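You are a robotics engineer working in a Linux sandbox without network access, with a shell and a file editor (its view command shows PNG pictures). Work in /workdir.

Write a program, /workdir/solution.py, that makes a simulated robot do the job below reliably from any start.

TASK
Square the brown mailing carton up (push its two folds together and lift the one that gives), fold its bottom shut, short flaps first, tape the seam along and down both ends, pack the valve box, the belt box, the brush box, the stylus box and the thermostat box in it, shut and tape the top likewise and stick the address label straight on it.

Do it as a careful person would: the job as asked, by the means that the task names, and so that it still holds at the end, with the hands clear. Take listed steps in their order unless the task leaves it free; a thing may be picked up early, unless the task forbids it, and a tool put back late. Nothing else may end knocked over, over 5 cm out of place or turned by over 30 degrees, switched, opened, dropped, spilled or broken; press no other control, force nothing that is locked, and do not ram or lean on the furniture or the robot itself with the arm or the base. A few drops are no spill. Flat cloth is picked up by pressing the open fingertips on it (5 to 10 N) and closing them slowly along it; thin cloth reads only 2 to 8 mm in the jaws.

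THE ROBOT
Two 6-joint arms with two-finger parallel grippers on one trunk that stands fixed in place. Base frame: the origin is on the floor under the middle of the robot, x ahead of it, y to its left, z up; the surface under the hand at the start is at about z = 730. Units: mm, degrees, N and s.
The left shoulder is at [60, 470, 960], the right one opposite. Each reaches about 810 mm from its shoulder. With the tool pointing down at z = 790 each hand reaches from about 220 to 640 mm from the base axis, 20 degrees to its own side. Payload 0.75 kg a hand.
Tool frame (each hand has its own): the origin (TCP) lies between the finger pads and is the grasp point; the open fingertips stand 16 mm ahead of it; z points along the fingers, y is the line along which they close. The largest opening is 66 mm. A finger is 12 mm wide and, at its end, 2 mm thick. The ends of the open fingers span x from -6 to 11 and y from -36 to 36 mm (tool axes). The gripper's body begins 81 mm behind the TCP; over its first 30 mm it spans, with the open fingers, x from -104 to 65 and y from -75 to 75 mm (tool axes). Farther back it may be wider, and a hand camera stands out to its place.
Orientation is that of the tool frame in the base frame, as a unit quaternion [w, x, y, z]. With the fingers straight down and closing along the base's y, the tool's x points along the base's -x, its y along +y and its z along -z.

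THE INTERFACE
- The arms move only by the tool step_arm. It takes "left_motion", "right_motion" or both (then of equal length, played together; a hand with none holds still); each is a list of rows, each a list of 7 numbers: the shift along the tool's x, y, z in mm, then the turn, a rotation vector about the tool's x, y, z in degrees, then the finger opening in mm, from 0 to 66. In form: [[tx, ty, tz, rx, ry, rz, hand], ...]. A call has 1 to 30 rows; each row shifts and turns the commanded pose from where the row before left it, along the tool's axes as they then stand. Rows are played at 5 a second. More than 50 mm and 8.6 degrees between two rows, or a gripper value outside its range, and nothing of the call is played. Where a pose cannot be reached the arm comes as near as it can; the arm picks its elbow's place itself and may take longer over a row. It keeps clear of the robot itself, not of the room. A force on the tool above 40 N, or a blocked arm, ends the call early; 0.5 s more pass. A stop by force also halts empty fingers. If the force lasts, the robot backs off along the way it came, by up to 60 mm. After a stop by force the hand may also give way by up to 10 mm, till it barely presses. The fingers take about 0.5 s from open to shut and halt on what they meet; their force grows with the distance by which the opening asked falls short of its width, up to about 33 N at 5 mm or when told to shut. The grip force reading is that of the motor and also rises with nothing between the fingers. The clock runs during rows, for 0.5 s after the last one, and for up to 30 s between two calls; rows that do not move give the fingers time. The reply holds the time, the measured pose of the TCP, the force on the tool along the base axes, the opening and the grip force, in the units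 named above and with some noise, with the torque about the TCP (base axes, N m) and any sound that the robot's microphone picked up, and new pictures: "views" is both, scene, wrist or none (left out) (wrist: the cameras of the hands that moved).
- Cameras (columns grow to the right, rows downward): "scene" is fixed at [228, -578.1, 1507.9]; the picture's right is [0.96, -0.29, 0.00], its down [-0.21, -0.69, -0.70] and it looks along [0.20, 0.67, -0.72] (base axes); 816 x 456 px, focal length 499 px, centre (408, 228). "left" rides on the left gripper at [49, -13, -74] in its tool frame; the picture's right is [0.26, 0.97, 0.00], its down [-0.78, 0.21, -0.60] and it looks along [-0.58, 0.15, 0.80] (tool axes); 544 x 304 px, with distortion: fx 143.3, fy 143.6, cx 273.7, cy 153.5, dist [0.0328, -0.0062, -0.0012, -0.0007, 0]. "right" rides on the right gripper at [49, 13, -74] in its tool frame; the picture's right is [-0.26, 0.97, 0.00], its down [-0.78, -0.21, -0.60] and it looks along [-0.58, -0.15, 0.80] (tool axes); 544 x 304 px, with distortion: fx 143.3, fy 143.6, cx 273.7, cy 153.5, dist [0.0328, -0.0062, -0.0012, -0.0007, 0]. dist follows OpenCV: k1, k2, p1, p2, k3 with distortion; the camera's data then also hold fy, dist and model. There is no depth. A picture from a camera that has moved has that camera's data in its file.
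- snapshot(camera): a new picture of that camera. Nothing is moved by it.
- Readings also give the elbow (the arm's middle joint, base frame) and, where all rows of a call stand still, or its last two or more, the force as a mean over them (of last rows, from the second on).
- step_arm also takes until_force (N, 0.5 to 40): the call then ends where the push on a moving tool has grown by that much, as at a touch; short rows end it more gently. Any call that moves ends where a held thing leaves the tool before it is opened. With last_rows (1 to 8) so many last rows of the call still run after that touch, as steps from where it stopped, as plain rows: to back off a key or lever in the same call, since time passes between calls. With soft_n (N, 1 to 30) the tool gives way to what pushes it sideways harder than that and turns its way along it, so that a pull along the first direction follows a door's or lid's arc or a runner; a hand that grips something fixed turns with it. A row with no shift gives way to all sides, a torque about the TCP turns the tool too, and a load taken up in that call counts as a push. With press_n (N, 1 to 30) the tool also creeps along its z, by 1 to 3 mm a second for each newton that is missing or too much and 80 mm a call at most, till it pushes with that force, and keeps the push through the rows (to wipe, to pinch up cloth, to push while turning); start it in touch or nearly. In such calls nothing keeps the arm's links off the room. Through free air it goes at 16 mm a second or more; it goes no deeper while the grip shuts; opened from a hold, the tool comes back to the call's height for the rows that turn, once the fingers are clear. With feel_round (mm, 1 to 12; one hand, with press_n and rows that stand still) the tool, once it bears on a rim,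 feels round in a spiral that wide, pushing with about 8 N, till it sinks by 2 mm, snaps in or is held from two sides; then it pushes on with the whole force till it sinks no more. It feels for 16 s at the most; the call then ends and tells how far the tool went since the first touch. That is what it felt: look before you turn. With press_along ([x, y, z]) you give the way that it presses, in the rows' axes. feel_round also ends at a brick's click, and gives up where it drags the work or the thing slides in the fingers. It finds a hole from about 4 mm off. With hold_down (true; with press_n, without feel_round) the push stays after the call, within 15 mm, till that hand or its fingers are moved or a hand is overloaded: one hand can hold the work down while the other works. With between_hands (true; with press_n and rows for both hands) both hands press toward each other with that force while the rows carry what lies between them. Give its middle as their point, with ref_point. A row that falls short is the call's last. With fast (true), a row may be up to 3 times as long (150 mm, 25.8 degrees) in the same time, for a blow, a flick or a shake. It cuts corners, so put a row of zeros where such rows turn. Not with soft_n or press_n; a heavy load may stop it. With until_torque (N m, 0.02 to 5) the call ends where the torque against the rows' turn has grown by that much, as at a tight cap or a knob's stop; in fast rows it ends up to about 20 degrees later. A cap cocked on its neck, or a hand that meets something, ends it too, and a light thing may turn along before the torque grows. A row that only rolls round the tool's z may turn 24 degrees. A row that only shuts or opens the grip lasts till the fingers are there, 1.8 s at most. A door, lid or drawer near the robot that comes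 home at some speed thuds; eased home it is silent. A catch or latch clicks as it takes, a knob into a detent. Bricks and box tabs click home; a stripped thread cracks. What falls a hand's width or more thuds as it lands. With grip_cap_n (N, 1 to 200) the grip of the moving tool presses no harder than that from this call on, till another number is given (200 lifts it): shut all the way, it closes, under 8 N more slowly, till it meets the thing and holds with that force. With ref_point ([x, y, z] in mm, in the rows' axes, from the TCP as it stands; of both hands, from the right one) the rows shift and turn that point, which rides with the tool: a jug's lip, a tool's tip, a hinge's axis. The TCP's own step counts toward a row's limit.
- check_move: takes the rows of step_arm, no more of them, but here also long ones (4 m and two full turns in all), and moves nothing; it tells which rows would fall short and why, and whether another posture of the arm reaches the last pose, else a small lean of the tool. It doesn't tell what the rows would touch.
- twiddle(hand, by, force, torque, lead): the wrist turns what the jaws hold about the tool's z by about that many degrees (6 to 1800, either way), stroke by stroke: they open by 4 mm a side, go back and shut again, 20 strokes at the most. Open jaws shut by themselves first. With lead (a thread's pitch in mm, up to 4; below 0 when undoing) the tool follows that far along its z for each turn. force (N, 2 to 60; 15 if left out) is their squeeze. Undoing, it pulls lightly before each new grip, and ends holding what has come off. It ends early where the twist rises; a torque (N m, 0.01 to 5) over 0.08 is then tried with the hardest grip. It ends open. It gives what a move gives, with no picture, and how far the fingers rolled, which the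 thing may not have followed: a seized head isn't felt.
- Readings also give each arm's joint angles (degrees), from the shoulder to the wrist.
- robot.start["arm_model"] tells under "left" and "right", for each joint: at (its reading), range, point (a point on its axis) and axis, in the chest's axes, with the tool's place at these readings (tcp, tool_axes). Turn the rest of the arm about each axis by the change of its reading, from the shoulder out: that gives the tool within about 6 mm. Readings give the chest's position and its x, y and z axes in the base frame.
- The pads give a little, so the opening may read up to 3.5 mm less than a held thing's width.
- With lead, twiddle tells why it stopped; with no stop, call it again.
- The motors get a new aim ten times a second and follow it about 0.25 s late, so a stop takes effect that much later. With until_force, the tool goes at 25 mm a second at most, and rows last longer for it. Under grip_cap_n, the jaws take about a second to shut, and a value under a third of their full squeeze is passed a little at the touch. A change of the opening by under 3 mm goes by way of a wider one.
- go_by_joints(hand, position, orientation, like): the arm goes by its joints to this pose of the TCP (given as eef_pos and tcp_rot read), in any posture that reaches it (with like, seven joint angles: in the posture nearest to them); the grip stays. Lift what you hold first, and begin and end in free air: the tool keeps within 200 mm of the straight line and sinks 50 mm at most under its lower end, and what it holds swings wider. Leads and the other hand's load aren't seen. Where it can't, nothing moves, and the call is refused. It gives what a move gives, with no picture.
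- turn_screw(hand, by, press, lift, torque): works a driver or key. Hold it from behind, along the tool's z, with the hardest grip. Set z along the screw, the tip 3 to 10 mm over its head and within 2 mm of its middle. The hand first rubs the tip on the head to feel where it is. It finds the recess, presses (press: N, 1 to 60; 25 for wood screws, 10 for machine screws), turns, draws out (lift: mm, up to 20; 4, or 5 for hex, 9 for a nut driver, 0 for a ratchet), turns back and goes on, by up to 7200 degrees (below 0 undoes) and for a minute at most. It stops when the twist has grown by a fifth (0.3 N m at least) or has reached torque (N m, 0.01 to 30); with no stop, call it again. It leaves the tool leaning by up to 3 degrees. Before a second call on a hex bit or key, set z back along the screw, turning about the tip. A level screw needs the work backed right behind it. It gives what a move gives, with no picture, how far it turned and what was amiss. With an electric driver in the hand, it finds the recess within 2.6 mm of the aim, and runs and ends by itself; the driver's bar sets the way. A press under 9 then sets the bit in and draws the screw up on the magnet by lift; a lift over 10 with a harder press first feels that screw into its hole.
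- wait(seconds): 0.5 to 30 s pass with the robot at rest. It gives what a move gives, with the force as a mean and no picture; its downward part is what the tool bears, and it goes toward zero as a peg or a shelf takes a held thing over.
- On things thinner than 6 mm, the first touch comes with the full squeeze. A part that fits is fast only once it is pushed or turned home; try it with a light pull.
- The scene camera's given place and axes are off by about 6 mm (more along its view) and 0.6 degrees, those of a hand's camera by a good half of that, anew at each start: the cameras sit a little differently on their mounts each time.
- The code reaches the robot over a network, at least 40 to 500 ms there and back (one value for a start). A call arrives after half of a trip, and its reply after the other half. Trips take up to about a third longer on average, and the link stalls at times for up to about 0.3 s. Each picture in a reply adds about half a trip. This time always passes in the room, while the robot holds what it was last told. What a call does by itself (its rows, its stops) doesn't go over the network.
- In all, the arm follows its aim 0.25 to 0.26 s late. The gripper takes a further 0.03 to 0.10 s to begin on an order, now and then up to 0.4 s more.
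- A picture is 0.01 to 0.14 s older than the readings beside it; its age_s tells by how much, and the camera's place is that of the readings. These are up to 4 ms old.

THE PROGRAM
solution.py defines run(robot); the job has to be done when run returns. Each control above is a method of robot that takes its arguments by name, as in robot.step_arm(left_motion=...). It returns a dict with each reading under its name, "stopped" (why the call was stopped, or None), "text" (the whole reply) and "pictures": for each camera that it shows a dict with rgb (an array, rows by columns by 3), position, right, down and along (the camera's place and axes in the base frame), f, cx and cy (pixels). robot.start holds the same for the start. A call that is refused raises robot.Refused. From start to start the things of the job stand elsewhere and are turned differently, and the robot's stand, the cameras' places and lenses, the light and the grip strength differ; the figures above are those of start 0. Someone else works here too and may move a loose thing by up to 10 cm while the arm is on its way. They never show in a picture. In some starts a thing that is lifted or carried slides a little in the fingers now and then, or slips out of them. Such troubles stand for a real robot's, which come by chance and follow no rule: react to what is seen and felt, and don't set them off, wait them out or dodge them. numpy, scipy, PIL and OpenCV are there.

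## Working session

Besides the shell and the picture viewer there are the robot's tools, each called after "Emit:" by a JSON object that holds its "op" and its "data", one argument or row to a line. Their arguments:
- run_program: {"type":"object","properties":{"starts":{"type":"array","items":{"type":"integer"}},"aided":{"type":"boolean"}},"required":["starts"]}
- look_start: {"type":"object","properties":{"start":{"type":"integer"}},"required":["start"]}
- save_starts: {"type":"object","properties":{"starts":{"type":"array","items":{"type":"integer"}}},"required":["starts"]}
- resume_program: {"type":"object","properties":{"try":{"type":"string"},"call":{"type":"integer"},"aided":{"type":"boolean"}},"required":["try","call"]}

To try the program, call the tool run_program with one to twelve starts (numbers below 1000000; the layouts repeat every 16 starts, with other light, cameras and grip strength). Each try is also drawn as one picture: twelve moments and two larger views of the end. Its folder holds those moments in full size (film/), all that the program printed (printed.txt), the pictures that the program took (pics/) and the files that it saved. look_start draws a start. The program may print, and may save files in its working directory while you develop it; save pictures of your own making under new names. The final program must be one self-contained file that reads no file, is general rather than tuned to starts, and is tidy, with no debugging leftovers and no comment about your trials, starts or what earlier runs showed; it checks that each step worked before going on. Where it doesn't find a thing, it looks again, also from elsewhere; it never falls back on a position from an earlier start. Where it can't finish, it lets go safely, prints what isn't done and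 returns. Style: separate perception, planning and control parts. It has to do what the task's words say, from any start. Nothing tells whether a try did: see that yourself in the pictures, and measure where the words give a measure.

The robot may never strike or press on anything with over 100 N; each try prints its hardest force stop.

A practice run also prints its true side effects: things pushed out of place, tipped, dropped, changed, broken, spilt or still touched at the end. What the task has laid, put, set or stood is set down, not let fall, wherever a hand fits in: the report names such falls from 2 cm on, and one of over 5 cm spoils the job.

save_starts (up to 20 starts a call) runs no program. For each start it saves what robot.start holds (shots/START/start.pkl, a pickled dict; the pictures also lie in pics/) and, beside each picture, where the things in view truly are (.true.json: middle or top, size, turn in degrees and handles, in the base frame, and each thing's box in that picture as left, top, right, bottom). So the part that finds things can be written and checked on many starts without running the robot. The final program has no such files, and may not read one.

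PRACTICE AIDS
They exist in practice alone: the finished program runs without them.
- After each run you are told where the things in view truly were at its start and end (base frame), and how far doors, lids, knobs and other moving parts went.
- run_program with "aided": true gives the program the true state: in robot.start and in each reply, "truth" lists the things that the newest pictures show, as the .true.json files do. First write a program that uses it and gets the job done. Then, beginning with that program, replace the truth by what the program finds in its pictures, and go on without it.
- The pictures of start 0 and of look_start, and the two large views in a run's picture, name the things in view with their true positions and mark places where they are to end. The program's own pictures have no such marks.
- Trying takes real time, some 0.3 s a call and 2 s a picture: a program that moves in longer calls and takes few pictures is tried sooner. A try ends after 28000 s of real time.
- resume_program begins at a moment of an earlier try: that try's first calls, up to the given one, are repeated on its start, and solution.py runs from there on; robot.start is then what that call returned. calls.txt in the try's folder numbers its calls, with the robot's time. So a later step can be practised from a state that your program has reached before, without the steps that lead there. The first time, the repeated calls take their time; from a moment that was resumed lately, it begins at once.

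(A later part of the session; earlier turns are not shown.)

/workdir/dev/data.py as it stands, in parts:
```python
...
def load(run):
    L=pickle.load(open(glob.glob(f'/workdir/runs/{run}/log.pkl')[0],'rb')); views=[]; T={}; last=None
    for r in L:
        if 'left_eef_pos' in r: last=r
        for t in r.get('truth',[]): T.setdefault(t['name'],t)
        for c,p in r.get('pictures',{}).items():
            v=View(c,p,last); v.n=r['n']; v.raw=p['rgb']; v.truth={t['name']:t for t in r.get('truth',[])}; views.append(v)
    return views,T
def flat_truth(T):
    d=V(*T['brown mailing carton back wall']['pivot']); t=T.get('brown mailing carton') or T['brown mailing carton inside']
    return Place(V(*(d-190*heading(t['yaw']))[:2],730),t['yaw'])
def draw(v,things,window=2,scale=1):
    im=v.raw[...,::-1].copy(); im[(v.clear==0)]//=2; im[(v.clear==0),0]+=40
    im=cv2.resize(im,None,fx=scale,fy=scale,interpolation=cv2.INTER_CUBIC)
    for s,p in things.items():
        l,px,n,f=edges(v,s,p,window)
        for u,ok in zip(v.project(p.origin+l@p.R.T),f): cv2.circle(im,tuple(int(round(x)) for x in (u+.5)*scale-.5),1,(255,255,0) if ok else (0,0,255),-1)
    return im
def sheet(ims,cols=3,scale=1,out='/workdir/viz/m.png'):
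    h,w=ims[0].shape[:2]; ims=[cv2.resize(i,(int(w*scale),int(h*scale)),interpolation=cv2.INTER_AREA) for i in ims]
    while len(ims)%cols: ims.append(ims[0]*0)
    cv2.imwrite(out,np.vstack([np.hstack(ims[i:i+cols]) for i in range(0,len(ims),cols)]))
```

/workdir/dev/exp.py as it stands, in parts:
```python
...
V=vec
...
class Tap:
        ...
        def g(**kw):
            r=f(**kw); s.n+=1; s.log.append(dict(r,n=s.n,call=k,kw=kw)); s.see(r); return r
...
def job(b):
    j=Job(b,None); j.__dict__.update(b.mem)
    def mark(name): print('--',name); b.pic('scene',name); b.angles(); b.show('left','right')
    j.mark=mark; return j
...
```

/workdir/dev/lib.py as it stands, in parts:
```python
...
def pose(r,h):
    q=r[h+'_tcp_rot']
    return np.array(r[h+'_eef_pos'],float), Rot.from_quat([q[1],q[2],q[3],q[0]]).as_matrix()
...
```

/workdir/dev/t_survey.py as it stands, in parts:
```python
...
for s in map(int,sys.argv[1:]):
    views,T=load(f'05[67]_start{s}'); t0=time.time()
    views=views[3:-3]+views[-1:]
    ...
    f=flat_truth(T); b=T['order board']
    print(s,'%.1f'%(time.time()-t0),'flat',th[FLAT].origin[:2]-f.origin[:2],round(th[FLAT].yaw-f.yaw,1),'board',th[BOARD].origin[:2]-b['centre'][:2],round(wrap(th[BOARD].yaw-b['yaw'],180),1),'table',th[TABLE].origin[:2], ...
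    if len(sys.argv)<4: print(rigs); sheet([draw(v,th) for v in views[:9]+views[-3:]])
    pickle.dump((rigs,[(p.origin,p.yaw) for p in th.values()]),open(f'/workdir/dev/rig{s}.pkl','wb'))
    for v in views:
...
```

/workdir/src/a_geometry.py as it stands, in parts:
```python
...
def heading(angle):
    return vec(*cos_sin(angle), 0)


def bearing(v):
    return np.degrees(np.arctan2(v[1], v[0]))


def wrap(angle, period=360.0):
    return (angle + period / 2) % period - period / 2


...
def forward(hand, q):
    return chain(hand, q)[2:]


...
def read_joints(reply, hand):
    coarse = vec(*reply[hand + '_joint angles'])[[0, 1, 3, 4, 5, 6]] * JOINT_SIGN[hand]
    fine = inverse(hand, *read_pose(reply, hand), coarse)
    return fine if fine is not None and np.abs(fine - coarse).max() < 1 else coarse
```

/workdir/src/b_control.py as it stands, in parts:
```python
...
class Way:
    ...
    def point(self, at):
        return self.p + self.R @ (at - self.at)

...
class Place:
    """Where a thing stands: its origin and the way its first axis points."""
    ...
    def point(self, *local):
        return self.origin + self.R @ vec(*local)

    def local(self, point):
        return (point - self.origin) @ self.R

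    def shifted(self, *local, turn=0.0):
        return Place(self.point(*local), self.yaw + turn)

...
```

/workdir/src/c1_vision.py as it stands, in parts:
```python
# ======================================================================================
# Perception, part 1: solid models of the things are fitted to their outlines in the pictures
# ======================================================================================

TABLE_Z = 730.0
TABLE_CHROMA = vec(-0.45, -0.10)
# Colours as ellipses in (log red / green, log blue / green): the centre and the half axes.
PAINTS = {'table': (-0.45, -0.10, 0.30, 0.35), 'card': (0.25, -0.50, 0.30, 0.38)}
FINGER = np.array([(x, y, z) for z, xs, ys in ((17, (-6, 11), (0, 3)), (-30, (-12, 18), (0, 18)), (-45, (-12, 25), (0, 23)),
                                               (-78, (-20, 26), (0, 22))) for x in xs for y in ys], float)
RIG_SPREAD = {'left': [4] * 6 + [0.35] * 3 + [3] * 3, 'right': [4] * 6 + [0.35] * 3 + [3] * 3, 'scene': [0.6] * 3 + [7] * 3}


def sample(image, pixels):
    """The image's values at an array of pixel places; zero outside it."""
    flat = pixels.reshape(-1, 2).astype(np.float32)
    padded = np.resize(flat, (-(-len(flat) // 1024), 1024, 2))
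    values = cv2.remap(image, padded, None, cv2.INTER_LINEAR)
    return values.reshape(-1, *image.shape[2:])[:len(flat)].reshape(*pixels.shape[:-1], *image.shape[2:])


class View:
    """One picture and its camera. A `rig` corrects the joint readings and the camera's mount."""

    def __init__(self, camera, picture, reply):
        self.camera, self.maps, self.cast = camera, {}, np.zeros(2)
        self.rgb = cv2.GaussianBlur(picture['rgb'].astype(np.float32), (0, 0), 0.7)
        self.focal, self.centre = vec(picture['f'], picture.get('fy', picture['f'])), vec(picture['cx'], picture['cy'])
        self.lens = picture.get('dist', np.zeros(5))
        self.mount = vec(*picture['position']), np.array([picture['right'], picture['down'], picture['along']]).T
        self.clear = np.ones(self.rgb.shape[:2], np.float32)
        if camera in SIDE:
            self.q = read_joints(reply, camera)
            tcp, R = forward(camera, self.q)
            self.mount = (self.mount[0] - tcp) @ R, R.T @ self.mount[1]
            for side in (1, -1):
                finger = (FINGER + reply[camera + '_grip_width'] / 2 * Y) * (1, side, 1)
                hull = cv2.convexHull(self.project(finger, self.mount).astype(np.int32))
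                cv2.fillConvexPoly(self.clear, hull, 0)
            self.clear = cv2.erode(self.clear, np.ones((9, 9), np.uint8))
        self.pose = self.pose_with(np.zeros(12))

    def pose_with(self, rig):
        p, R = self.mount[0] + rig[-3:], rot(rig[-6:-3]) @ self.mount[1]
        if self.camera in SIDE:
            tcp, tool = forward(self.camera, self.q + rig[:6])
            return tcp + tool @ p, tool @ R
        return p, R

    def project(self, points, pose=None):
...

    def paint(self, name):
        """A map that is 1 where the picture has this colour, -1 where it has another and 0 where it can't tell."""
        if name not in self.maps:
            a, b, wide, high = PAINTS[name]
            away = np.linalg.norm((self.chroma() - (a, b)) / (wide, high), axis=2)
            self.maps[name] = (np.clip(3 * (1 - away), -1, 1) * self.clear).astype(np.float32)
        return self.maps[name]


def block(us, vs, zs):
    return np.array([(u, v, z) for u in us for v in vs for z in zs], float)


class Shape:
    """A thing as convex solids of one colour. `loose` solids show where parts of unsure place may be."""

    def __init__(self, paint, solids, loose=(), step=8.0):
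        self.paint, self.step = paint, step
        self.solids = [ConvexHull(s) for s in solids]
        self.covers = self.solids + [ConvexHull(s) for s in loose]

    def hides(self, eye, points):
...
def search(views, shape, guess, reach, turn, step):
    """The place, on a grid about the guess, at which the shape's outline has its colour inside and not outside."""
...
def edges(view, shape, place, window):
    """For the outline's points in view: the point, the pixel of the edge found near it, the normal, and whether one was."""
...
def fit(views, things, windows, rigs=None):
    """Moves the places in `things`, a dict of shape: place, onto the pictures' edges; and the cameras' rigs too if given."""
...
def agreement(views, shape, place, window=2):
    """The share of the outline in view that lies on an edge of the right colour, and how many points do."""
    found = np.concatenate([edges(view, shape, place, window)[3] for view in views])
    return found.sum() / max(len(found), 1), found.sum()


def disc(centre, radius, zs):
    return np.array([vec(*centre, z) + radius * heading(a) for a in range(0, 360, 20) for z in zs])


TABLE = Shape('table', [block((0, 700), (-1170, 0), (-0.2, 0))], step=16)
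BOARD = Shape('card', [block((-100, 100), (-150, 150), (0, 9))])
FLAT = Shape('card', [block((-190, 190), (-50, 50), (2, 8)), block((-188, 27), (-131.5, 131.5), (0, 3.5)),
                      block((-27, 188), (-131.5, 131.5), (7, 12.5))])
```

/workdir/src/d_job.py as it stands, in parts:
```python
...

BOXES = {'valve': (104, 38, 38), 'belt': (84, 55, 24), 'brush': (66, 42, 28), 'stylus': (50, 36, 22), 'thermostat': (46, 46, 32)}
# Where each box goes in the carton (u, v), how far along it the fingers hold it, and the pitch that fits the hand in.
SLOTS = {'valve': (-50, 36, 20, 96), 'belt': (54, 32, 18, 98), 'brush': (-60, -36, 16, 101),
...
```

View /workdir/viz/m.png

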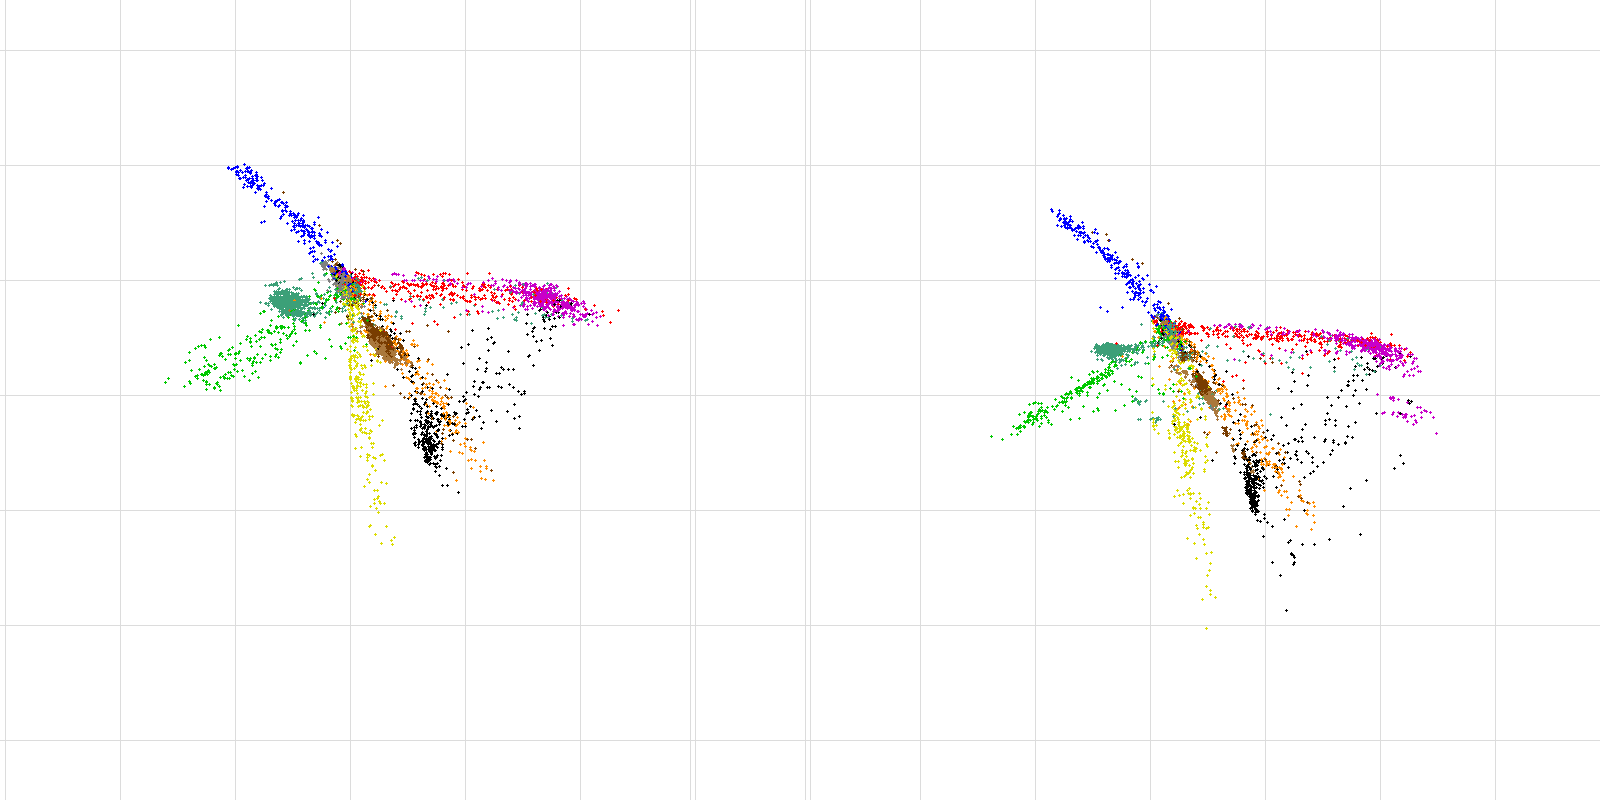

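```bash
cd /workdir; python3 - <<'E'
s=open('src/c1_vision.py').read()
a=s.index('TABLE_CHROMA'); b=s.index('FINGER =')
s=s[:a]+'''TABLE_CHROMA = vec(-0.275, -0.09)
# Colours in the plane of (log red / green, log blue / green): hue, its leeway, least and greatest saturation.
PAINTS = {'table': (-162, 32, 0.13, 0.45), 'card': (-62, 30, 0.14, 0.52), 'red': (-5, 24, 0.4, 9), 'blue': (135, 30, 0.3, 9),
          'green': (-150, 28, 0.4, 9), 'yellow': (-85, 11, 0.4, 9), 'orange': (-58, 15, 0.55, 9)}
'''+s[b:]
a=s.index("            a, b, wide, high = PAINTS"); b=s.index("        return self.maps[name]")
s=s[:a]+'''            hue, leeway, least, most = PAINTS[name]
            a, b = np.moveaxis(self.chroma(), 2, 0)
            depth = np.hypot(a, b)
            margin = np.minimum.reduce([depth - least, most - depth, depth * np.radians(leeway - np.abs(wrap(bearing((a, b)) - hue)))])
            self.maps[name] = (np.clip(margin / 0.05, -1, 1) * self.clear).astype(np.float32)
'''+s[b:]
s=s.replace('''def block(us''','''def colour_cast(views):
    """By how much one camera's pictures show the green table off its own colour."""
    chroma, centre = np.concatenate([view.chroma()[::3, ::3].reshape(-1, 2) for view in views]), TABLE_CHROMA
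    for radius in (0.15, 0.1, 0.07, 0.07):
        centre = np.median(chroma[np.linalg.norm(chroma - centre, axis=1) < radius], axis=0)
    return centre - TABLE_CHROMA


def block(us''')
open('src/c1_vision.py','w').write(s)
e=open('dev/data.py').read()
e=e.replace("    return views,T\n","""    for c in RIG_SPREAD:
        vs=[v for v in views if v.camera==c]
        if vs:
            k=colour_cast(vs[:8])
            for v in vs: v.cast=k
    return views,T
""")
open('dev/data.py','w').write(e)
E
cd dev; sed -i "s/,rigs\['left'\]\[:6\],rigs\['right'\]\[:6\])/,rigs['left'][:3],rigs['right'][:3],views[0].cast*100,views[1].cast*100)/" t_survey.py; python3 t_survey.py $(seq 0 15); python3 t_survey.py 10 >/dev/null
```

```text
0 2.7 flat [1.8 1.2] 0.4 board [-1.   1.1] 0.6 table [209.6 563.1] 0.43 [90, 50, 70] [ 1.2 -0.  -0.6] [ 0.4  0.7 -0.9] [-2.5 -1.8] [-1.  -1.3]
1 2.7 flat [4.  5.9] 0.6 board [0.5 8.5] 0.9 table [309.5 612.7] 0.6 [88, 59, 68] [-1.7  0.4 -0.1] [ 0.4  0.3 -0.2] [ 2.9 -5.2] [-0.1 -3.2]
2 2.7 flat [-5.2  1.5] -0.1 board [-6.6  1.1] -0.4 table [167.5 564.9] -0.58 [89, 34, 77] [-0.7  0.2  0.3] [-1.2 -0.1 -0.1] [ 0.8 -0.6] [-1. -0.]
3 2.6 flat [-2.5  0.3] 0.4 board [-2.9 -1.3] 0.1 table [208.7 511.6] 0.15 [90, 48, 64] [ 2.  -0.3  0.1] [-0.8 -0.4  0.1] [-0.4  0.6] [ 0.8 -0.5]
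4 2.5 flat [-2.8  2.6] 0.0 board [-5.7  3.1] -0.0 table [205.1 563.2] 0.43 [80, 47, 70] [ 1.1 -0.5  0.8] [-1.2 -1.1  1.3] [-1.6 -2.3] [ 0.9 -1.9]
5 2.6 flat [ 2.6 -4.9] -1.4 board [ 8.3 -5. ] -0.7 table [221.9 511. ] -0.82 [97, 45, 70] [-0.5  0.1 -0.5] [-0.7  0.   0.3] [-1.4  0.1] [0.9 0.2]
6 2.6 flat [ 1.7 -5.5] -0.5 board [ 7.1 -6. ] -0.6 table [271.3 559.4] -0.69 [89, 53, 76] [ 0.3 -0.3 -0.1] [-0.8  0.2 -0.1] [3.6 0.5] [3.7 0.7]
7 2.8 flat [ 1.6 -5. ] -1.0 board [ 9.5 -4.8] -0.9 table [321.7 607. ] -0.81 [88, 61, 66] [-1.8  0.1 -0. ] [-1.5 -0.3  0.6] [ 1.4 -0.9] [-0.6 -0.1]
8 2.8 flat [-5.5 -3.8] -0.1 board [-0.6 -3.9] -0.2 table [260.8 560.9] -0.34 [91, 57, 75] [-0.1 -0.  -0.2] [0.8 0.4 0.1] [ 4.7 -4.3] [ 0.8 -2.6]
9 2.7 flat [-0.1 -5.1] -1.3 board [ 9.1 -3.5] -1.0 table [224.3 557.6] -1.21 [92, 53, 78] [-2.4  0.3 -0.4] [-2.  -0.8  1.2] [-1.4 -1. ] [-0.9 -1.8]
10 2.9 flat [ 3.3 -3.1] -0.8 board [ 6.2 -5.6] -0.8 table [320.1 606.4] -0.56 [91, 60, 73] [-1.  -0.   0.1] [-1.2  0.2 -0.8] [-7.   7.2] [-0.4  3.8]
11 2.8 flat [ 3.3 -0.2] -0.5 board [3.9 1.7] 0.1 table [214.7 514.3] -0.1 [81, 43, 51] [-2.   0.5 -0.5] [ 0.6  0.7 -0.7] [10.5 -4.6] [ 4.9 -4.5]
12 2.7 flat [-6.2 -1.3] 0.3 board [-3.4 -1.5] -0.6 table [156.9 559.3] 0.26 [78, 37, 70] [ 0.3 -0.2  0.3] [-0.4 -0.8  1. ] [-4.7  2. ] [-3.9 -0.5]
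13 2.9 flat [-7.7  2. ] 0.4 board [-7.5  2. ] 0.4 table [304.1 562. ] 0.16 [88, 50, 75] [ 0.3 -0.3  0.5] [ 0.2 -0.6  0.9] [-1.4  2.5] [-2.2 -0.9]
14 2.8 flat [ 2.7 -2.8] -0.8 board [ 7.  -2.3] -0.2 table [220.2 561.4] -0.54 [91, 48, 68] [-1.1  0.4 -0.6] [-0.1  0.1  0.2] [-2.   0.1] [-0.8  1.8]
15 2.8 flat [ 0.3 -2.5] -0.5 board [ 1.4 -2.9] -0.3 table [163.6 560.7] -0.1 [79, 36, 71] [ 0.5 -0.4  0.2] [-1.4 -0.4  0.6] [ 4.  -4.8] [ 2.3 -2.7]
```

View /workdir/viz/m.png

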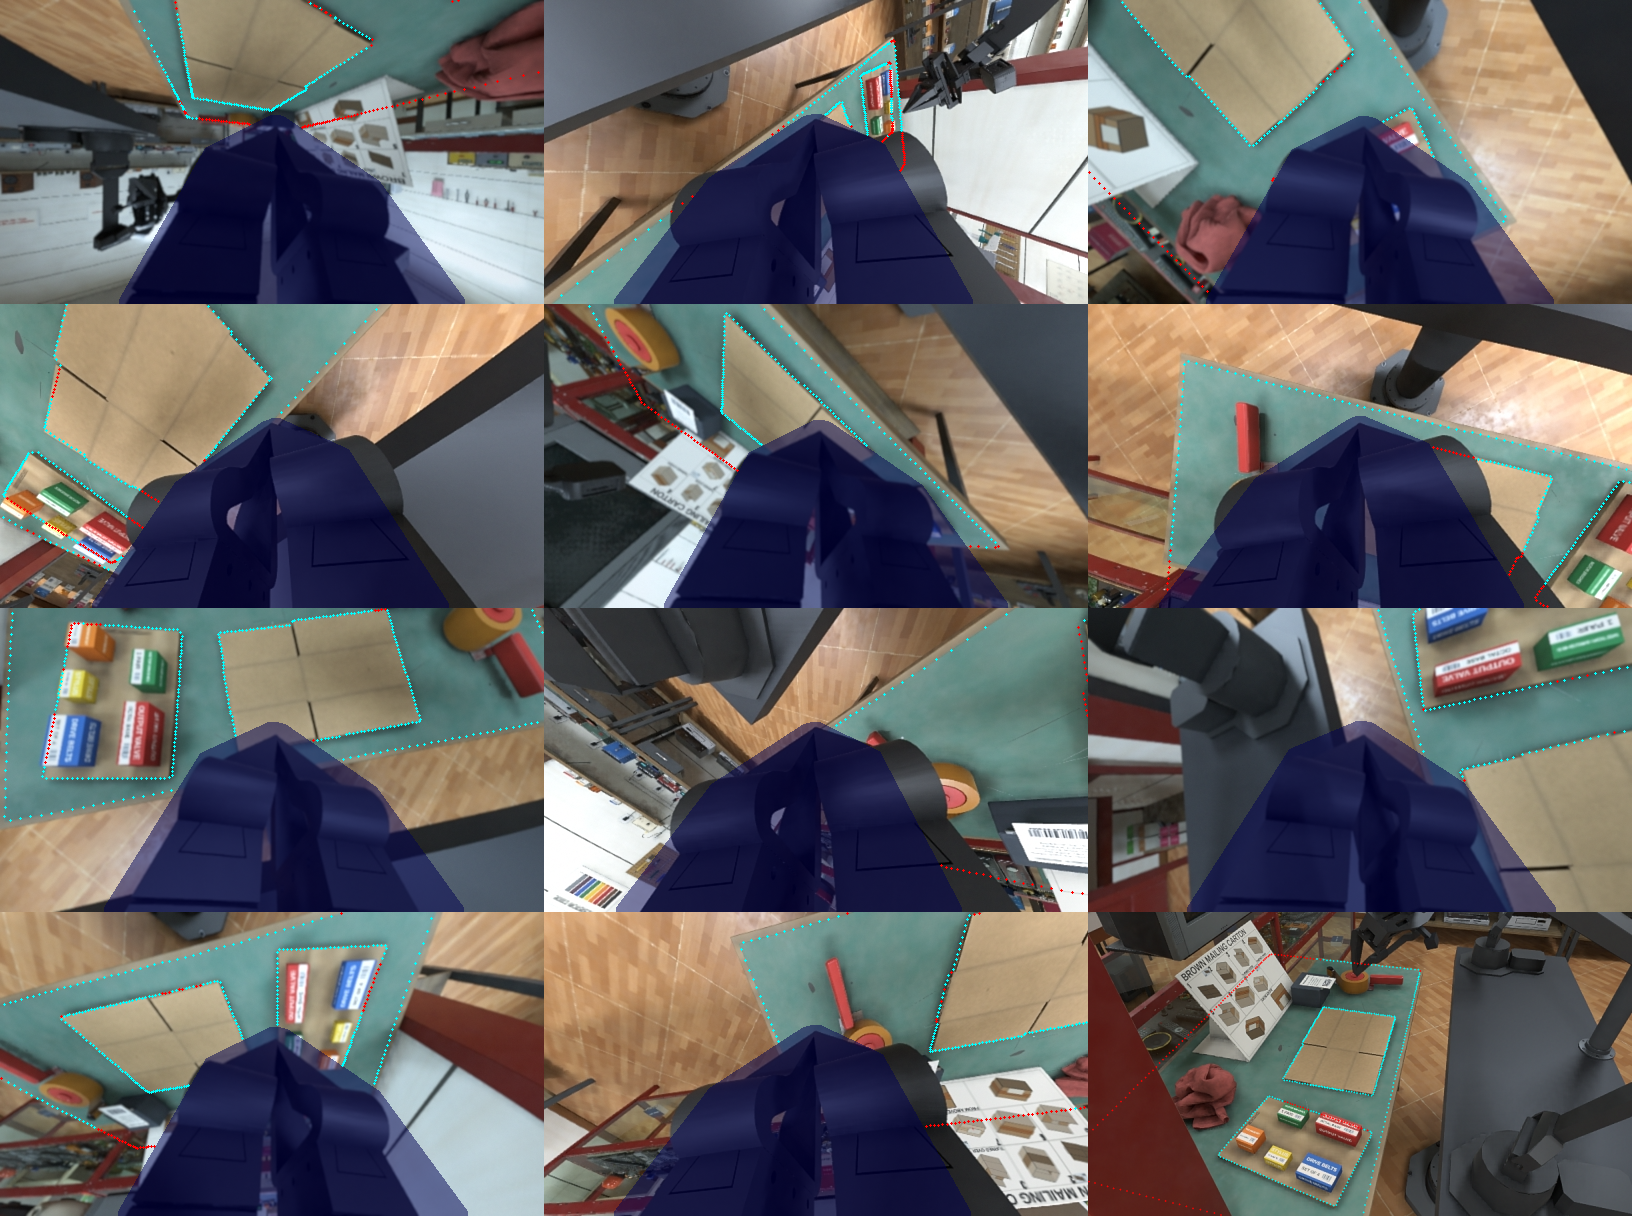

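```bash
cd /workdir; python3 - <<'E'
s=open('src/c1_vision.py').read()
a=s.index('    def __init__(self, camera, picture, reply):'); b=s.index('    def pose_with')
s=s[:a]+'''    def __init__(self, camera, picture, reply):
        self.camera, self.cast = camera, np.zeros(2)
        self.rgb = cv2.GaussianBlur(picture['rgb'].astype(np.float32), (0, 0), 0.7)
        self.focal, self.centre = vec(picture['f'], picture.get('fy', picture['f'])), vec(picture['cx'], picture['cy'])
        self.lens = picture.get('dist', np.zeros(5))
        self.mount = vec(*picture['position']), np.array([picture['right'], picture['down'], picture['along']]).T
        if camera in SIDE:
            self.q, self.opening = read_joints(reply, camera), reply[camera + '_grip_width']
            tcp, R = forward(camera, self.q)
            self.mount = (self.mount[0] - tcp) @ R, R.T @ self.mount[1]
        self.adjust(np.zeros(12))

    def adjust(self, rig):
        """Sets the camera's pose, and masks the hand's own fingers."""
        self.pose, self.maps, self.clear = self.pose_with(rig), {}, np.ones(self.rgb.shape[:2], np.float32)
        if self.camera in SIDE:
            tcp, tool = forward(self.camera, self.q + rig[:6])
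            for side in (1, -1):
                finger = tcp + ((FINGER + self.opening / 2 * Y) * (1, side, 1)) @ tool.T
                cv2.fillConvexPoly(self.clear, cv2.convexHull(self.project(finger).astype(np.int32)), 0)
            self.clear = cv2.erode(self.clear, np.ones((9, 9), np.uint8))

'''+s[b:]
s=s.replace("(-45, (-12, 25), (0, 23))","(-45, (-12, 26), (0, 25))")
open('src/c1_vision.py','w').write(s)
E
cat > dev/t_base.py <<'E'
from data import *
pw=View.pose_with
def pose_with(s,rig):
    if len(rig)==15: p,R=pw(s,np.r_[rig[:6],rig[9:]]); return p+rig[6:9],R
    return pw(s,rig)
View.pose_with=pose_with
for s in map(int,sys.argv[1:]):
    views,T=load(f'05[67]_start{s}'); views=views[3:-3]+views[-1:]
    rigs,pl=pickle.load(open(f'rig{s}.pkl','rb')); th={k:Place(*p) for k,p in zip((FLAT,TABLE,BOARD),pl)}
    for v in views: v.adjust(rigs[v.camera])
    for h in SIDE: rigs[h]=np.r_[rigs[h][:6],0,0,0,rigs[h][6:]]; RIG_SPREAD[h]=[4]*6+[.01,.01,6]+[.35]*3+[3]*3
    sd=fit(views,th,(3,3,2,2,2),rigs)
    res={}
    for v in views:
        for nm,(k,p) in zip('FTB',th.items()):
            l,px,n,f=edges(v,k,p,2); res.setdefault(nm+v.camera[0],[]).extend(((px-v.project(p.origin+l@p.R.T))*n).sum(1)[f])
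    print(s,'dz',rigs['left'][8].round(1),rigs['right'][8].round(1),'sd',sd[17].round(1),sd[32].round(1),'q23',rigs['left'][1:3],rigs['right'][1:3],'mount',rigs['left'][12:],rigs['right'][12:],' '.join(f'{k}{np.median(x):+.1f}/{np.std(x):.1f}' for k,x in res.items() if k[1]!='s' and len(x)))
E
cd dev; python3 t_base.py $(seq 0 15)
```

```text
0 dz -1.1 -1.8 sd 1.1 1.1 q23 [-0.2 -0.5] [ 0.4 -0.8] mount [-1.  -0.1  0.7] [ 0.6 -1.1 -1.1] Fl-0.0/0.7 Tl+0.2/0.6 Bl-0.0/0.4 Fr-0.0/0.7 Tr-0.0/0.6 Br-0.0/0.5
1 dz 3.5 -2.0 sd 1.4 1.4 q23 [ 1.  -0.4] [ 0.1 -0.3] mount [ 0.1 -1.  -1.1] [-2.5 -3.4  2. ] Fl+0.0/0.8 Tl+0.1/0.5 Bl-0.3/0.7 Fr+0.1/0.7 Tr+0.1/0.6 Br-0.1/0.7
2 dz 2.7 -0.7 sd 1.0 1.2 q23 [0.6 0. ] [-0.4  0. ] mount [-2.2  1.1  1.9] [-1.8 -4.4  4. ] Fl-0.0/0.7 Tl+0.1/0.8 Bl-0.3/0.4 Fr-0.1/0.7 Tr+0.3/0.9 Br+0.0/0.5
3 dz -0.3 -2.7 sd 1.1 1.1 q23 [-0.4  0.1] [-0.9  0.4] mount [-2.7  2.6 -1. ] [-1.7 -0.6 -1.2] Fl-0.3/0.6 Tl+0.0/0.7 Bl-0.3/0.4 Fr-0.1/0.9 Tr+0.0/0.7 Br-0.2/0.7
4 dz 2.3 0.7 sd 1.1 1.2 q23 [-0.   0.5] [-1.1  1.4] mount [-0.4  0.9  1.7] [-2.9 -0.   3. ] Fl-0.1/0.7 Tl+0.1/0.6 Bl-0.2/0.5 Fr-0.2/0.8 Tr-0.2/0.5 Br-0.3/0.9
5 dz -1.3 1.0 sd 0.9 1.1 q23 [-0.1 -0.4] [0.2 0.2] mount [-3.5  0.9  2.5] [ 1.6  3.1 -6.1] Fl-0.1/0.6 Tl+0.0/0.7 Bl-0.1/0.4 Fr-0.2/0.7 Tr+0.1/0.7 Br-0.0/0.5
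6 dz 1.6 -2.0 sd 1.0 1.1 q23 [-0.1 -0.2] [-0.1  0. ] mount [0.6 1.5 1.9] [-4.3  0.5  5.8] Fl-0.1/0.7 Tl-0.0/0.5 Bl-0.2/0.5 Fr-0.3/0.9 Tr+0.0/0.6 Br-0.1/0.5
7 dz 1.7 0.0 sd 1.4 1.4 q23 [ 0.3 -0.2] [-0.2  0.5] mount [ 1.6  0.5 -1.7] [-2.3 -0.6  3.9] Fl-0.1/0.7 Tl+0.1/0.5 Bl-0.2/0.6 Fr-0.1/0.9 Tr-0.0/0.4 Br-0.2/0.8
8 dz 0.7 -1.5 sd 1.0 1.1 q23 [ 0.1 -0.2] [0.2 0.1] mount [ 2.1  1.8 -3. ] [ 0.  -2.1  2.5] Fl+0.0/0.6 Tl-0.0/0.7 Bl-0.1/0.5 Fr+0.0/0.8 Tr+0.1/0.5 Br+0.2/0.7
9 dz 1.3 0.6 sd 1.1 1.1 q23 [ 0.6 -0.6] [-0.6  1.1] mount [ 2.6  0.1 -2.8] [-0.8  2.5  0. ] Fl-0.0/0.7 Tl+0.1/0.7 Bl-0.4/0.6 Fr-0.1/0.9 Tr-0.0/0.5 Br-0.1/0.5
10 dz 2.0 -4.4 sd 1.3 1.5 q23 [ 0.3 -0.1] [-0.5 -0.3] mount [ 2.4  0.9 -2.8] [-3.7 -0.   2.1] Fl-0.1/0.7 Tl+0.0/0.5 Bl-0.1/0.6 Fr+0.1/0.8 Tr+0.0/0.6 Br-0.3/0.7
11 dz -0.2 -4.5 sd 1.1 1.3 q23 [ 0.5 -0.5] [-0.1 -0.3] mount [-1.1 -0.4 -2.1] [-4.4  2.7 -1.9] Fl-0.0/0.7 Tl+0.0/0.7 Bl-0.2/0.6 Fr+0.1/0.8 Tr+0.1/0.7 Br-0.0/0.8
12 dz -0.1 -1.2 sd 1.0 1.3 q23 [-0.2  0.3] [-1.   1.1] mount [ 4.7 -0.2 -3.2] [2.  1.5 0.6] Fl-0.0/0.7 Tl+0.2/0.7 Bl-0.3/0.5 Fr-0.1/0.9 Tr+0.1/0.6 Br-0.1/0.8
13 dz 3.9 -1.7 sd 1.3 1.3 q23 [0.3 0.2] [-0.8  1. ] mount [-1.2 -0.8 -0.4] [-2.6 -0.6  2.4] Fl-0.1/0.8 Tl+0.0/0.4 Bl-0.3/0.5 Fr-0.2/0.8 Tr+0.1/0.6 Br+0.1/0.6
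14 dz 0.1 -1.2 sd 1.0 1.1 q23 [ 0.4 -0.6] [-0.   0.3] mount [ 3.5  0.7 -0.2] [-2.5  0.3  5.1] Fl-0.0/0.7 Tl+0.0/0.7 Bl-0.2/0.5 Fr-0.2/1.0 Tr+0.1/0.7 Br+0.1/0.8
15 dz 1.1 -3.8 sd 1.1 1.2 q23 [-0.2  0.1] [-1.   0.9] mount [ 0.3  1.9 -1.5] [-6.1 -1.1  3.2] Fl-0.1/0.7 Tl+0.2/0.6 Bl-0.2/0.3 Fr-0.1/0.9 Tr-0.0/0.7 Br-0.1/0.5
```

```bash
cd /workdir; cat > dev/t_seg.py <<'E'
from data import *
res={}
for s in range(16):
    views,T=load(f'05[67]_start{s}'); views=views[3:-3]+views[-1:]
    rigs,pl=pickle.load(open(f'rig{s}.pkl','rb')); th={k:Place(*p) for k,p in zip((FLAT,TABLE,BOARD),pl)}
    for v in views: v.adjust(rigs[v.camera])
    fit(views,th,(3,2,2,2),rigs)
    for v in views[:-1]:
        p=th[FLAT]; l,px,n,f=edges(v,FLAT,p,4); P=p.origin+l@p.R.T; e=p.local(v.pose[0])
        for q,Q,a,b,ok in zip(l,P,px,n,f):
            if not ok: continue
            if abs(q[1])>126 and abs(q[0])<186: o=Y*np.sign(q[1]); k=('near' if q[1]<0 else 'far',int((q[0]+190)//55))
            elif abs(q[0])>185: o=X*np.sign(q[0]); k=('L' if q[0]<0 else 'R',int((abs(q[1])+10)//30))
            else: continue
            u=v.project(Q); g=(v.project(Q+p.R@o)-u)@b
            if g>.35: res.setdefault(k,{}).setdefault(int(np.digitize((e-q)@o/(e[2]-q[2]),[-.5,0,.5])),[]).append((a-u)@b/g)
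for k in sorted(res): print(k,' '.join(f'{j}:{np.median(x):+.1f}({len(x)})' for j,x in sorted(res[k].items())))
E
cd dev; python3 t_seg.py
```

```text
('L', 0) 0:-1.4(66) 1:+0.3(54) 2:-0.4(103) 3:-1.3(123)
('L', 1) 0:-1.6(132) 1:+0.1(124) 2:-0.2(198) 3:-1.2(218)
('L', 2) 0:+2.7(147) 1:-0.7(142) 2:-2.9(219) 3:-1.3(195)
('L', 3) 0:+2.6(116) 1:-0.7(82) 2:-3.0(144) 3:-1.0(124)
('L', 4) 0:+2.6(114) 1:-0.6(71) 2:-3.1(119) 3:-1.8(100)
('R', 0) 0:+1.1(121) 1:+1.3(116) 2:-0.3(75) 3:-3.1(38)
('R', 1) 0:+1.6(192) 1:+1.3(238) 2:-0.3(151) 3:-2.9(75)
('R', 2) 0:-1.3(192) 1:-1.3(181) 2:-0.6(170) 3:-1.7(80)
('R', 3) 0:-1.0(145) 1:-1.1(124) 2:-0.6(108) 3:-1.5(59)
('R', 4) 0:-1.0(118) 1:-1.1(113) 2:-0.8(128) 3:-1.7(67)
('far', 0) 0:-0.4(339) 1:-0.7(254) 2:-0.5(34)
('far', 1) 0:+0.7(314) 1:-0.7(245) 2:-0.0(38)
('far', 2) 0:+1.8(250) 1:-0.6(202) 2:-0.2(39)
('far', 3) 0:-0.2(287) 1:-0.0(239) 2:-0.3(57)
('far', 4) 0:-0.2(248) 1:-0.0(201) 2:+0.1(34)
('far', 5) 0:-0.0(256) 1:-0.0(162) 2:+0.2(39)
('far', 6) 0:+0.0(244) 1:-0.1(135) 2:+0.0(42)
('near', 0) 0:+0.2(95) 1:-0.6(244) 2:-0.3(126) 3:+2.8(25)
('near', 1) 0:+0.8(109) 1:-0.6(252) 2:-0.2(132) 3:-0.4(35)
('near', 2) 0:+1.1(83) 1:-0.4(213) 2:-0.2(108) 3:-1.5(30)
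('near', 3) 0:+0.2(83) 1:+0.5(246) 2:-0.7(153) 3:+2.2(36)
('near', 4) 0:-0.1(52) 1:+0.4(235) 2:-0.1(140) 3:-2.1(34)
('near', 5) 0:-0.4(55) 1:+0.1(224) 2:-0.1(154) 3:-2.5(23)
('near', 6) 0:-0.5(61) 1:-0.0(174) 2:-0.1(127) 3:-3.0(12)
```

```bash
cd /workdir; python3 - <<'E'
s=open('src/c1_vision.py').read()
a=s.index('def disc(');
s=s[:a].rstrip()+'\n'
a=s.index("    def paint(self, name):"); b=s.index("def colour_cast")
s=s[:a]+'''    def paint(self, names):
        """A map that is 1 where the picture has one of these colours, -1 where it has another and 0 where it can't tell."""
        if names not in self.maps:
            a, b = np.moveaxis(self.chroma(), 2, 0)
            depth, margins = np.hypot(a, b), []
            for name in names.split():
                if name == 'white':
                    margins.append(np.minimum(0.14 - depth, (self.rgb[..., 1] - 95) / 400))
                else:
                    hue, leeway, least, most = PAINTS[name]
                    aside = depth * np.radians(leeway - np.abs(wrap(bearing((a, b)) - hue)))
                    margins.append(np.minimum.reduce([depth - least, most - depth, aside]))
            self.maps[names] = (np.clip(np.max(margins, 0) / 0.05, -1, 1) * self.clear).astype(np.float32)
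        return self.maps[names]


'''+s[b:]
s=s.replace("""    return np.array([(u, v, z) for u in us for v in vs for z in zs], float)
""","""    return np.array([(u, v, z) for u in us for v in vs for z in zs], float)


def wedge(vs, *ends):
    \"\"\"A plate whose height changes along u; each end is (u, lower z, upper z).\"\"\"
    return np.vstack([block([u], vs, zs) for u, *zs in ends])


def drum(u, v, radius, zs):
    return np.array([vec(u, v, z) + radius * heading(angle) for angle in range(0, 360, 15) for z in zs])
""")
open('src/c1_vision.py','w').write(s)
open('src/c2_eyes.py','w').write('''# ======================================================================================
# Perception, part 2: the things of the job. Their frames lie on the table unless told otherwise
# ======================================================================================

BOXES = {'valve': (104, 38, 38), 'belt': (84, 55, 24), 'brush': (66, 42, 28), 'stylus': (50, 36, 22), 'thermostat': (46, 46, 32)}
BOX_PAINTS = {'valve': 'red', 'belt': 'blue', 'brush': 'green', 'stylus': 'yellow', 'thermostat': 'orange'}
BOX_SHAPES = {name: Shape(BOX_PAINTS[name] + ' white', [block((-0.5, 0.5), (-0.5, 0.5), (0, 1)) * size], step=5)
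              for name, size in BOXES.items()}

TABLE = Shape('table', [block((0, 700), (-1170, 0), (-0.2, 0))], step=16)
BOARD = Shape('card', [block((-100, 100), (-150, 150), (0, 9))])
LABEL = Shape('white', [block((-57, 57), (-38, 38), (0, 0.3))], step=6)
GUN = Shape('red orange', [drum(38, 11, 52, (4, 54)), block((-155, -25), (-28.5, -6.5), (14, 44))], step=6)
FLAT = Shape('card', [wedge((-50, 50), (-189.5, 0, 7), (190.5, 7, 12.5)), block((-186, 27), (-131, 131), (0, 3)),
                      wedge((-128, 128), (-187, 4.5, 7.5), (-33, 9.5, 12.5)), block((-27, 187), (-131.5, 131.5), (9.5, 12.5)),
                      wedge((-128, 128), (33, 1, 4), (187, 6, 9))])
''')
d=open('src/d_job.py').read()
a=d.index("BOXES = {"); b=d.index("# Where each box goes")
open('src/d_job.py','w').write(d[:a]+d[b:])
E
cat > dev/t_things.py <<'E'
from data import *
import time
ims=[]
for s in map(int,sys.argv[1:]):
    views,T=load(f'05[67]_start{s}'); views=views[3:-3]+views[-1:]
    rigs,pl=pickle.load(open(f'rig{s}.pkl','rb')); th={k:Place(*p) for k,p in zip((FLAT,TABLE,BOARD),pl)}
    for v in views: v.adjust(rigs[v.camera])
    fit(views,th,(3,2,2),rigs); t0=time.time()
    Lv=[v for v in views if v.camera=='left']; Rv=[v for v in views if v.camera!='left']
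    tb=th[TABLE]; f=flat_truth(T); F=th[FLAT]
    def tru(t): return Place(F.point(*f.local(V(*t['centre'][:2],730))),t['yaw']+F.yaw-f.yaw)
    new={'label':(LABEL,search(Rv,LABEL,Place(tb.point(345,-845,75),0),80,30,8),Rv),'gun':(GUN,search(Rv,GUN,Place(tb.point(220,-1010,0),0),110,40,12),Rv)}
    for n,k in BOX_SHAPES.items(): new[n]=(k,search(Lv,k,th[BOARD].shifted(0,0,9),160,90,9),Lv)
    o=[]
    for n,(k,p,vs) in new.items():
        t={k:p}; fit(vs,t,(8,5,3,2)); th[k]=p=t[k]; g=T.get({'label':'address label','gun':'red tape gun'}.get(n,n+' box'))
        if g: g=tru(g); o.append(f'{n[:2]} {(p.origin-g.origin)[:2].round().astype(int)} {wrap(p.yaw-g.yaw,90):.0f} {agreement(vs,k,p)[0]*100:.0f}')
        if n=='gun': o.append(f'{tb.local(p.origin)[:2].round()} {p.yaw:.0f}')
    print(s,'%.1f'%(time.time()-t0),'|'.join(o))
    if len(sys.argv)<4:
        for v in views:
            u=v.project(th[GUN].point(-30,0,30))
            if v.camera=='right' and sample(v.clear,u[None])[0]>0 or v.camera=='left' and len(ims)<4: ims.append(draw(v,th,2,1.5))
if ims: sheet(ims[:6],2)
E
cd dev; python3 t_things.py $(seq 0 15); python3 t_things.py 4 >/dev/null
```

```text
0 1.7 la [-1 -1] -0 87|gu [ 0 -2] -1 76|[ 227. -995.] -14|va [2 0] 0 95|be [ 1 -1] -0 82|br [1 0] 0 84|st [ 0 -2] 1 89|th [ 1 -1] 1 81
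1 1.7 la [-1 -2] 1 84|gu [ 2 -2] -0 83|[ 267. -997.] -6|va [-1 -1] -1 83|be [ 0 -1] -0 63|br [-1  1] 2 76|st [-2  0] 1 81|th [-1  1] 2 69
2 1.6 la [0 0] 0 86|gu [ 0 -1] 0 79|[ 210. -991.] 4|va [-1 -1] -0 93|be [-2 -1] -0 70|br [-1  0] -1 81|st [-2 -1] -1 81|th [-4 -2] -4 81
3 1.6 la [-2  1] -0 63|gu [-2  1] -1 87|[ 219. -986.] 7|va [ 2 -2] -0 85|be [ 2 -1] -0 66|br [ 3 -3] 1 79|st [ 3 -2] -1 69|th [ 3 -2] -1 79
4 1.6 la [-1  5] 1 89|gu [3 3] -1 88|[  221. -1002.] -6|va [-4 -1] 0 77|be [-4  0] -0 59|br [-3 -1] 0 77|st [-4 -1] 1 67|th [-4 -1] -3 70
5 1.6 la [-1  1] 1 94|gu [2 1] 0 88|[  202. -1010.] 4|va [-6 -1] 1 81|be [-7 -1] 1 80|br [-5  0] 0 83|st [-7  0] -1 68|th [-6  2] 5 83
6 1.6 la [-2 -1] -0 60|gu [-1  0] -1 87|[  284. -1012.] 1|va [ 1 -1] -0 73|be [2 0] -0 90|br [ 2 -2] -1 85|st [ 2 -1] -0 76|th [ 2 -1] 1 80
7 1.6 la [-2  0] 0 69|gu [-1  1] -0 67|[ 202. -968.] 9|va [-1 -1] -0 81|be [ 0 -1] -0 77|br [-1 -1] 0 78|st [-1 -2] -0 85|th [-1 -1] 1 86
8 1.6 la [-1 -3] 0 70|gu [-1  0] -0 80|[ 209. -998.] 17|va [5 1] 0 99|be [ 5 -1] -0 96|br [4 0] 0 91|st [4 1] 24 41|th [3 1] -1 66
9 1.6 la [-1  0] 0 88|gu [1 1] 0 80|[ 203. -968.] 9|va [0 0] 0 83|be [ 0 -1] 1 53|br [-1  0] 0 84|st [-1 -1] -0 72|th [1 0] 1 72
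10 1.6 la [0 3] 0 59|gu [1 3] 0 76|[ 204. -965.] 10|va [-2 -3] -1 76|be [-1 -1] -1 60|br [-3 -4] 1 82|st [-3 -3] -2 62|th [-4 -3] -1 83
11 1.6 la [0 0] 0 62|gu [1 0] -0 72|[ 235. -994.] -6|va [-3  2] 1 87|be [-2  2] 0 78|br [-3  1] 1 91|st [-6  2] 21 27|th [-3  3] 6 66
12 1.7 la [ 0 -1] -0 67|gu [-2  0] -1 63|[  183. -1007.] -4|va [ 2 -2] -0 100|be [ 3 -2] -1 84|br [ 2 -2] -1 95|st [ 2 -2] -0 83|th [ 2 -1] -1 78
13 1.7 la [-1 -1] -1 74|gu [-2  0] -1 51|[ 206. -984.] 10|va [4 0] -1 65|be [5 0] -0 60|br [ 3 -2] 0 74|st [ 4 -2] -2 81|th [ 3 -3] -2 88
14 1.6 la [0 0] 0 95|gu [1 0] -0 84|[  226. -1007.] 20|va [-1  0] 1 95|be [-1  1] 1 72|br [-1  0] 0 89|st [-1  0] 1 78|th [-1  0] 1 76
15 1.6 la [-2  4] 1 68|gu [-1  4] -0 61|[ 198. -970.] 9|va [-4  1] 0 72|be [-4  1] 0 74|br [-5  0] -1 71|st [-3  1] 1 79|th [-3  1] 1 80
```

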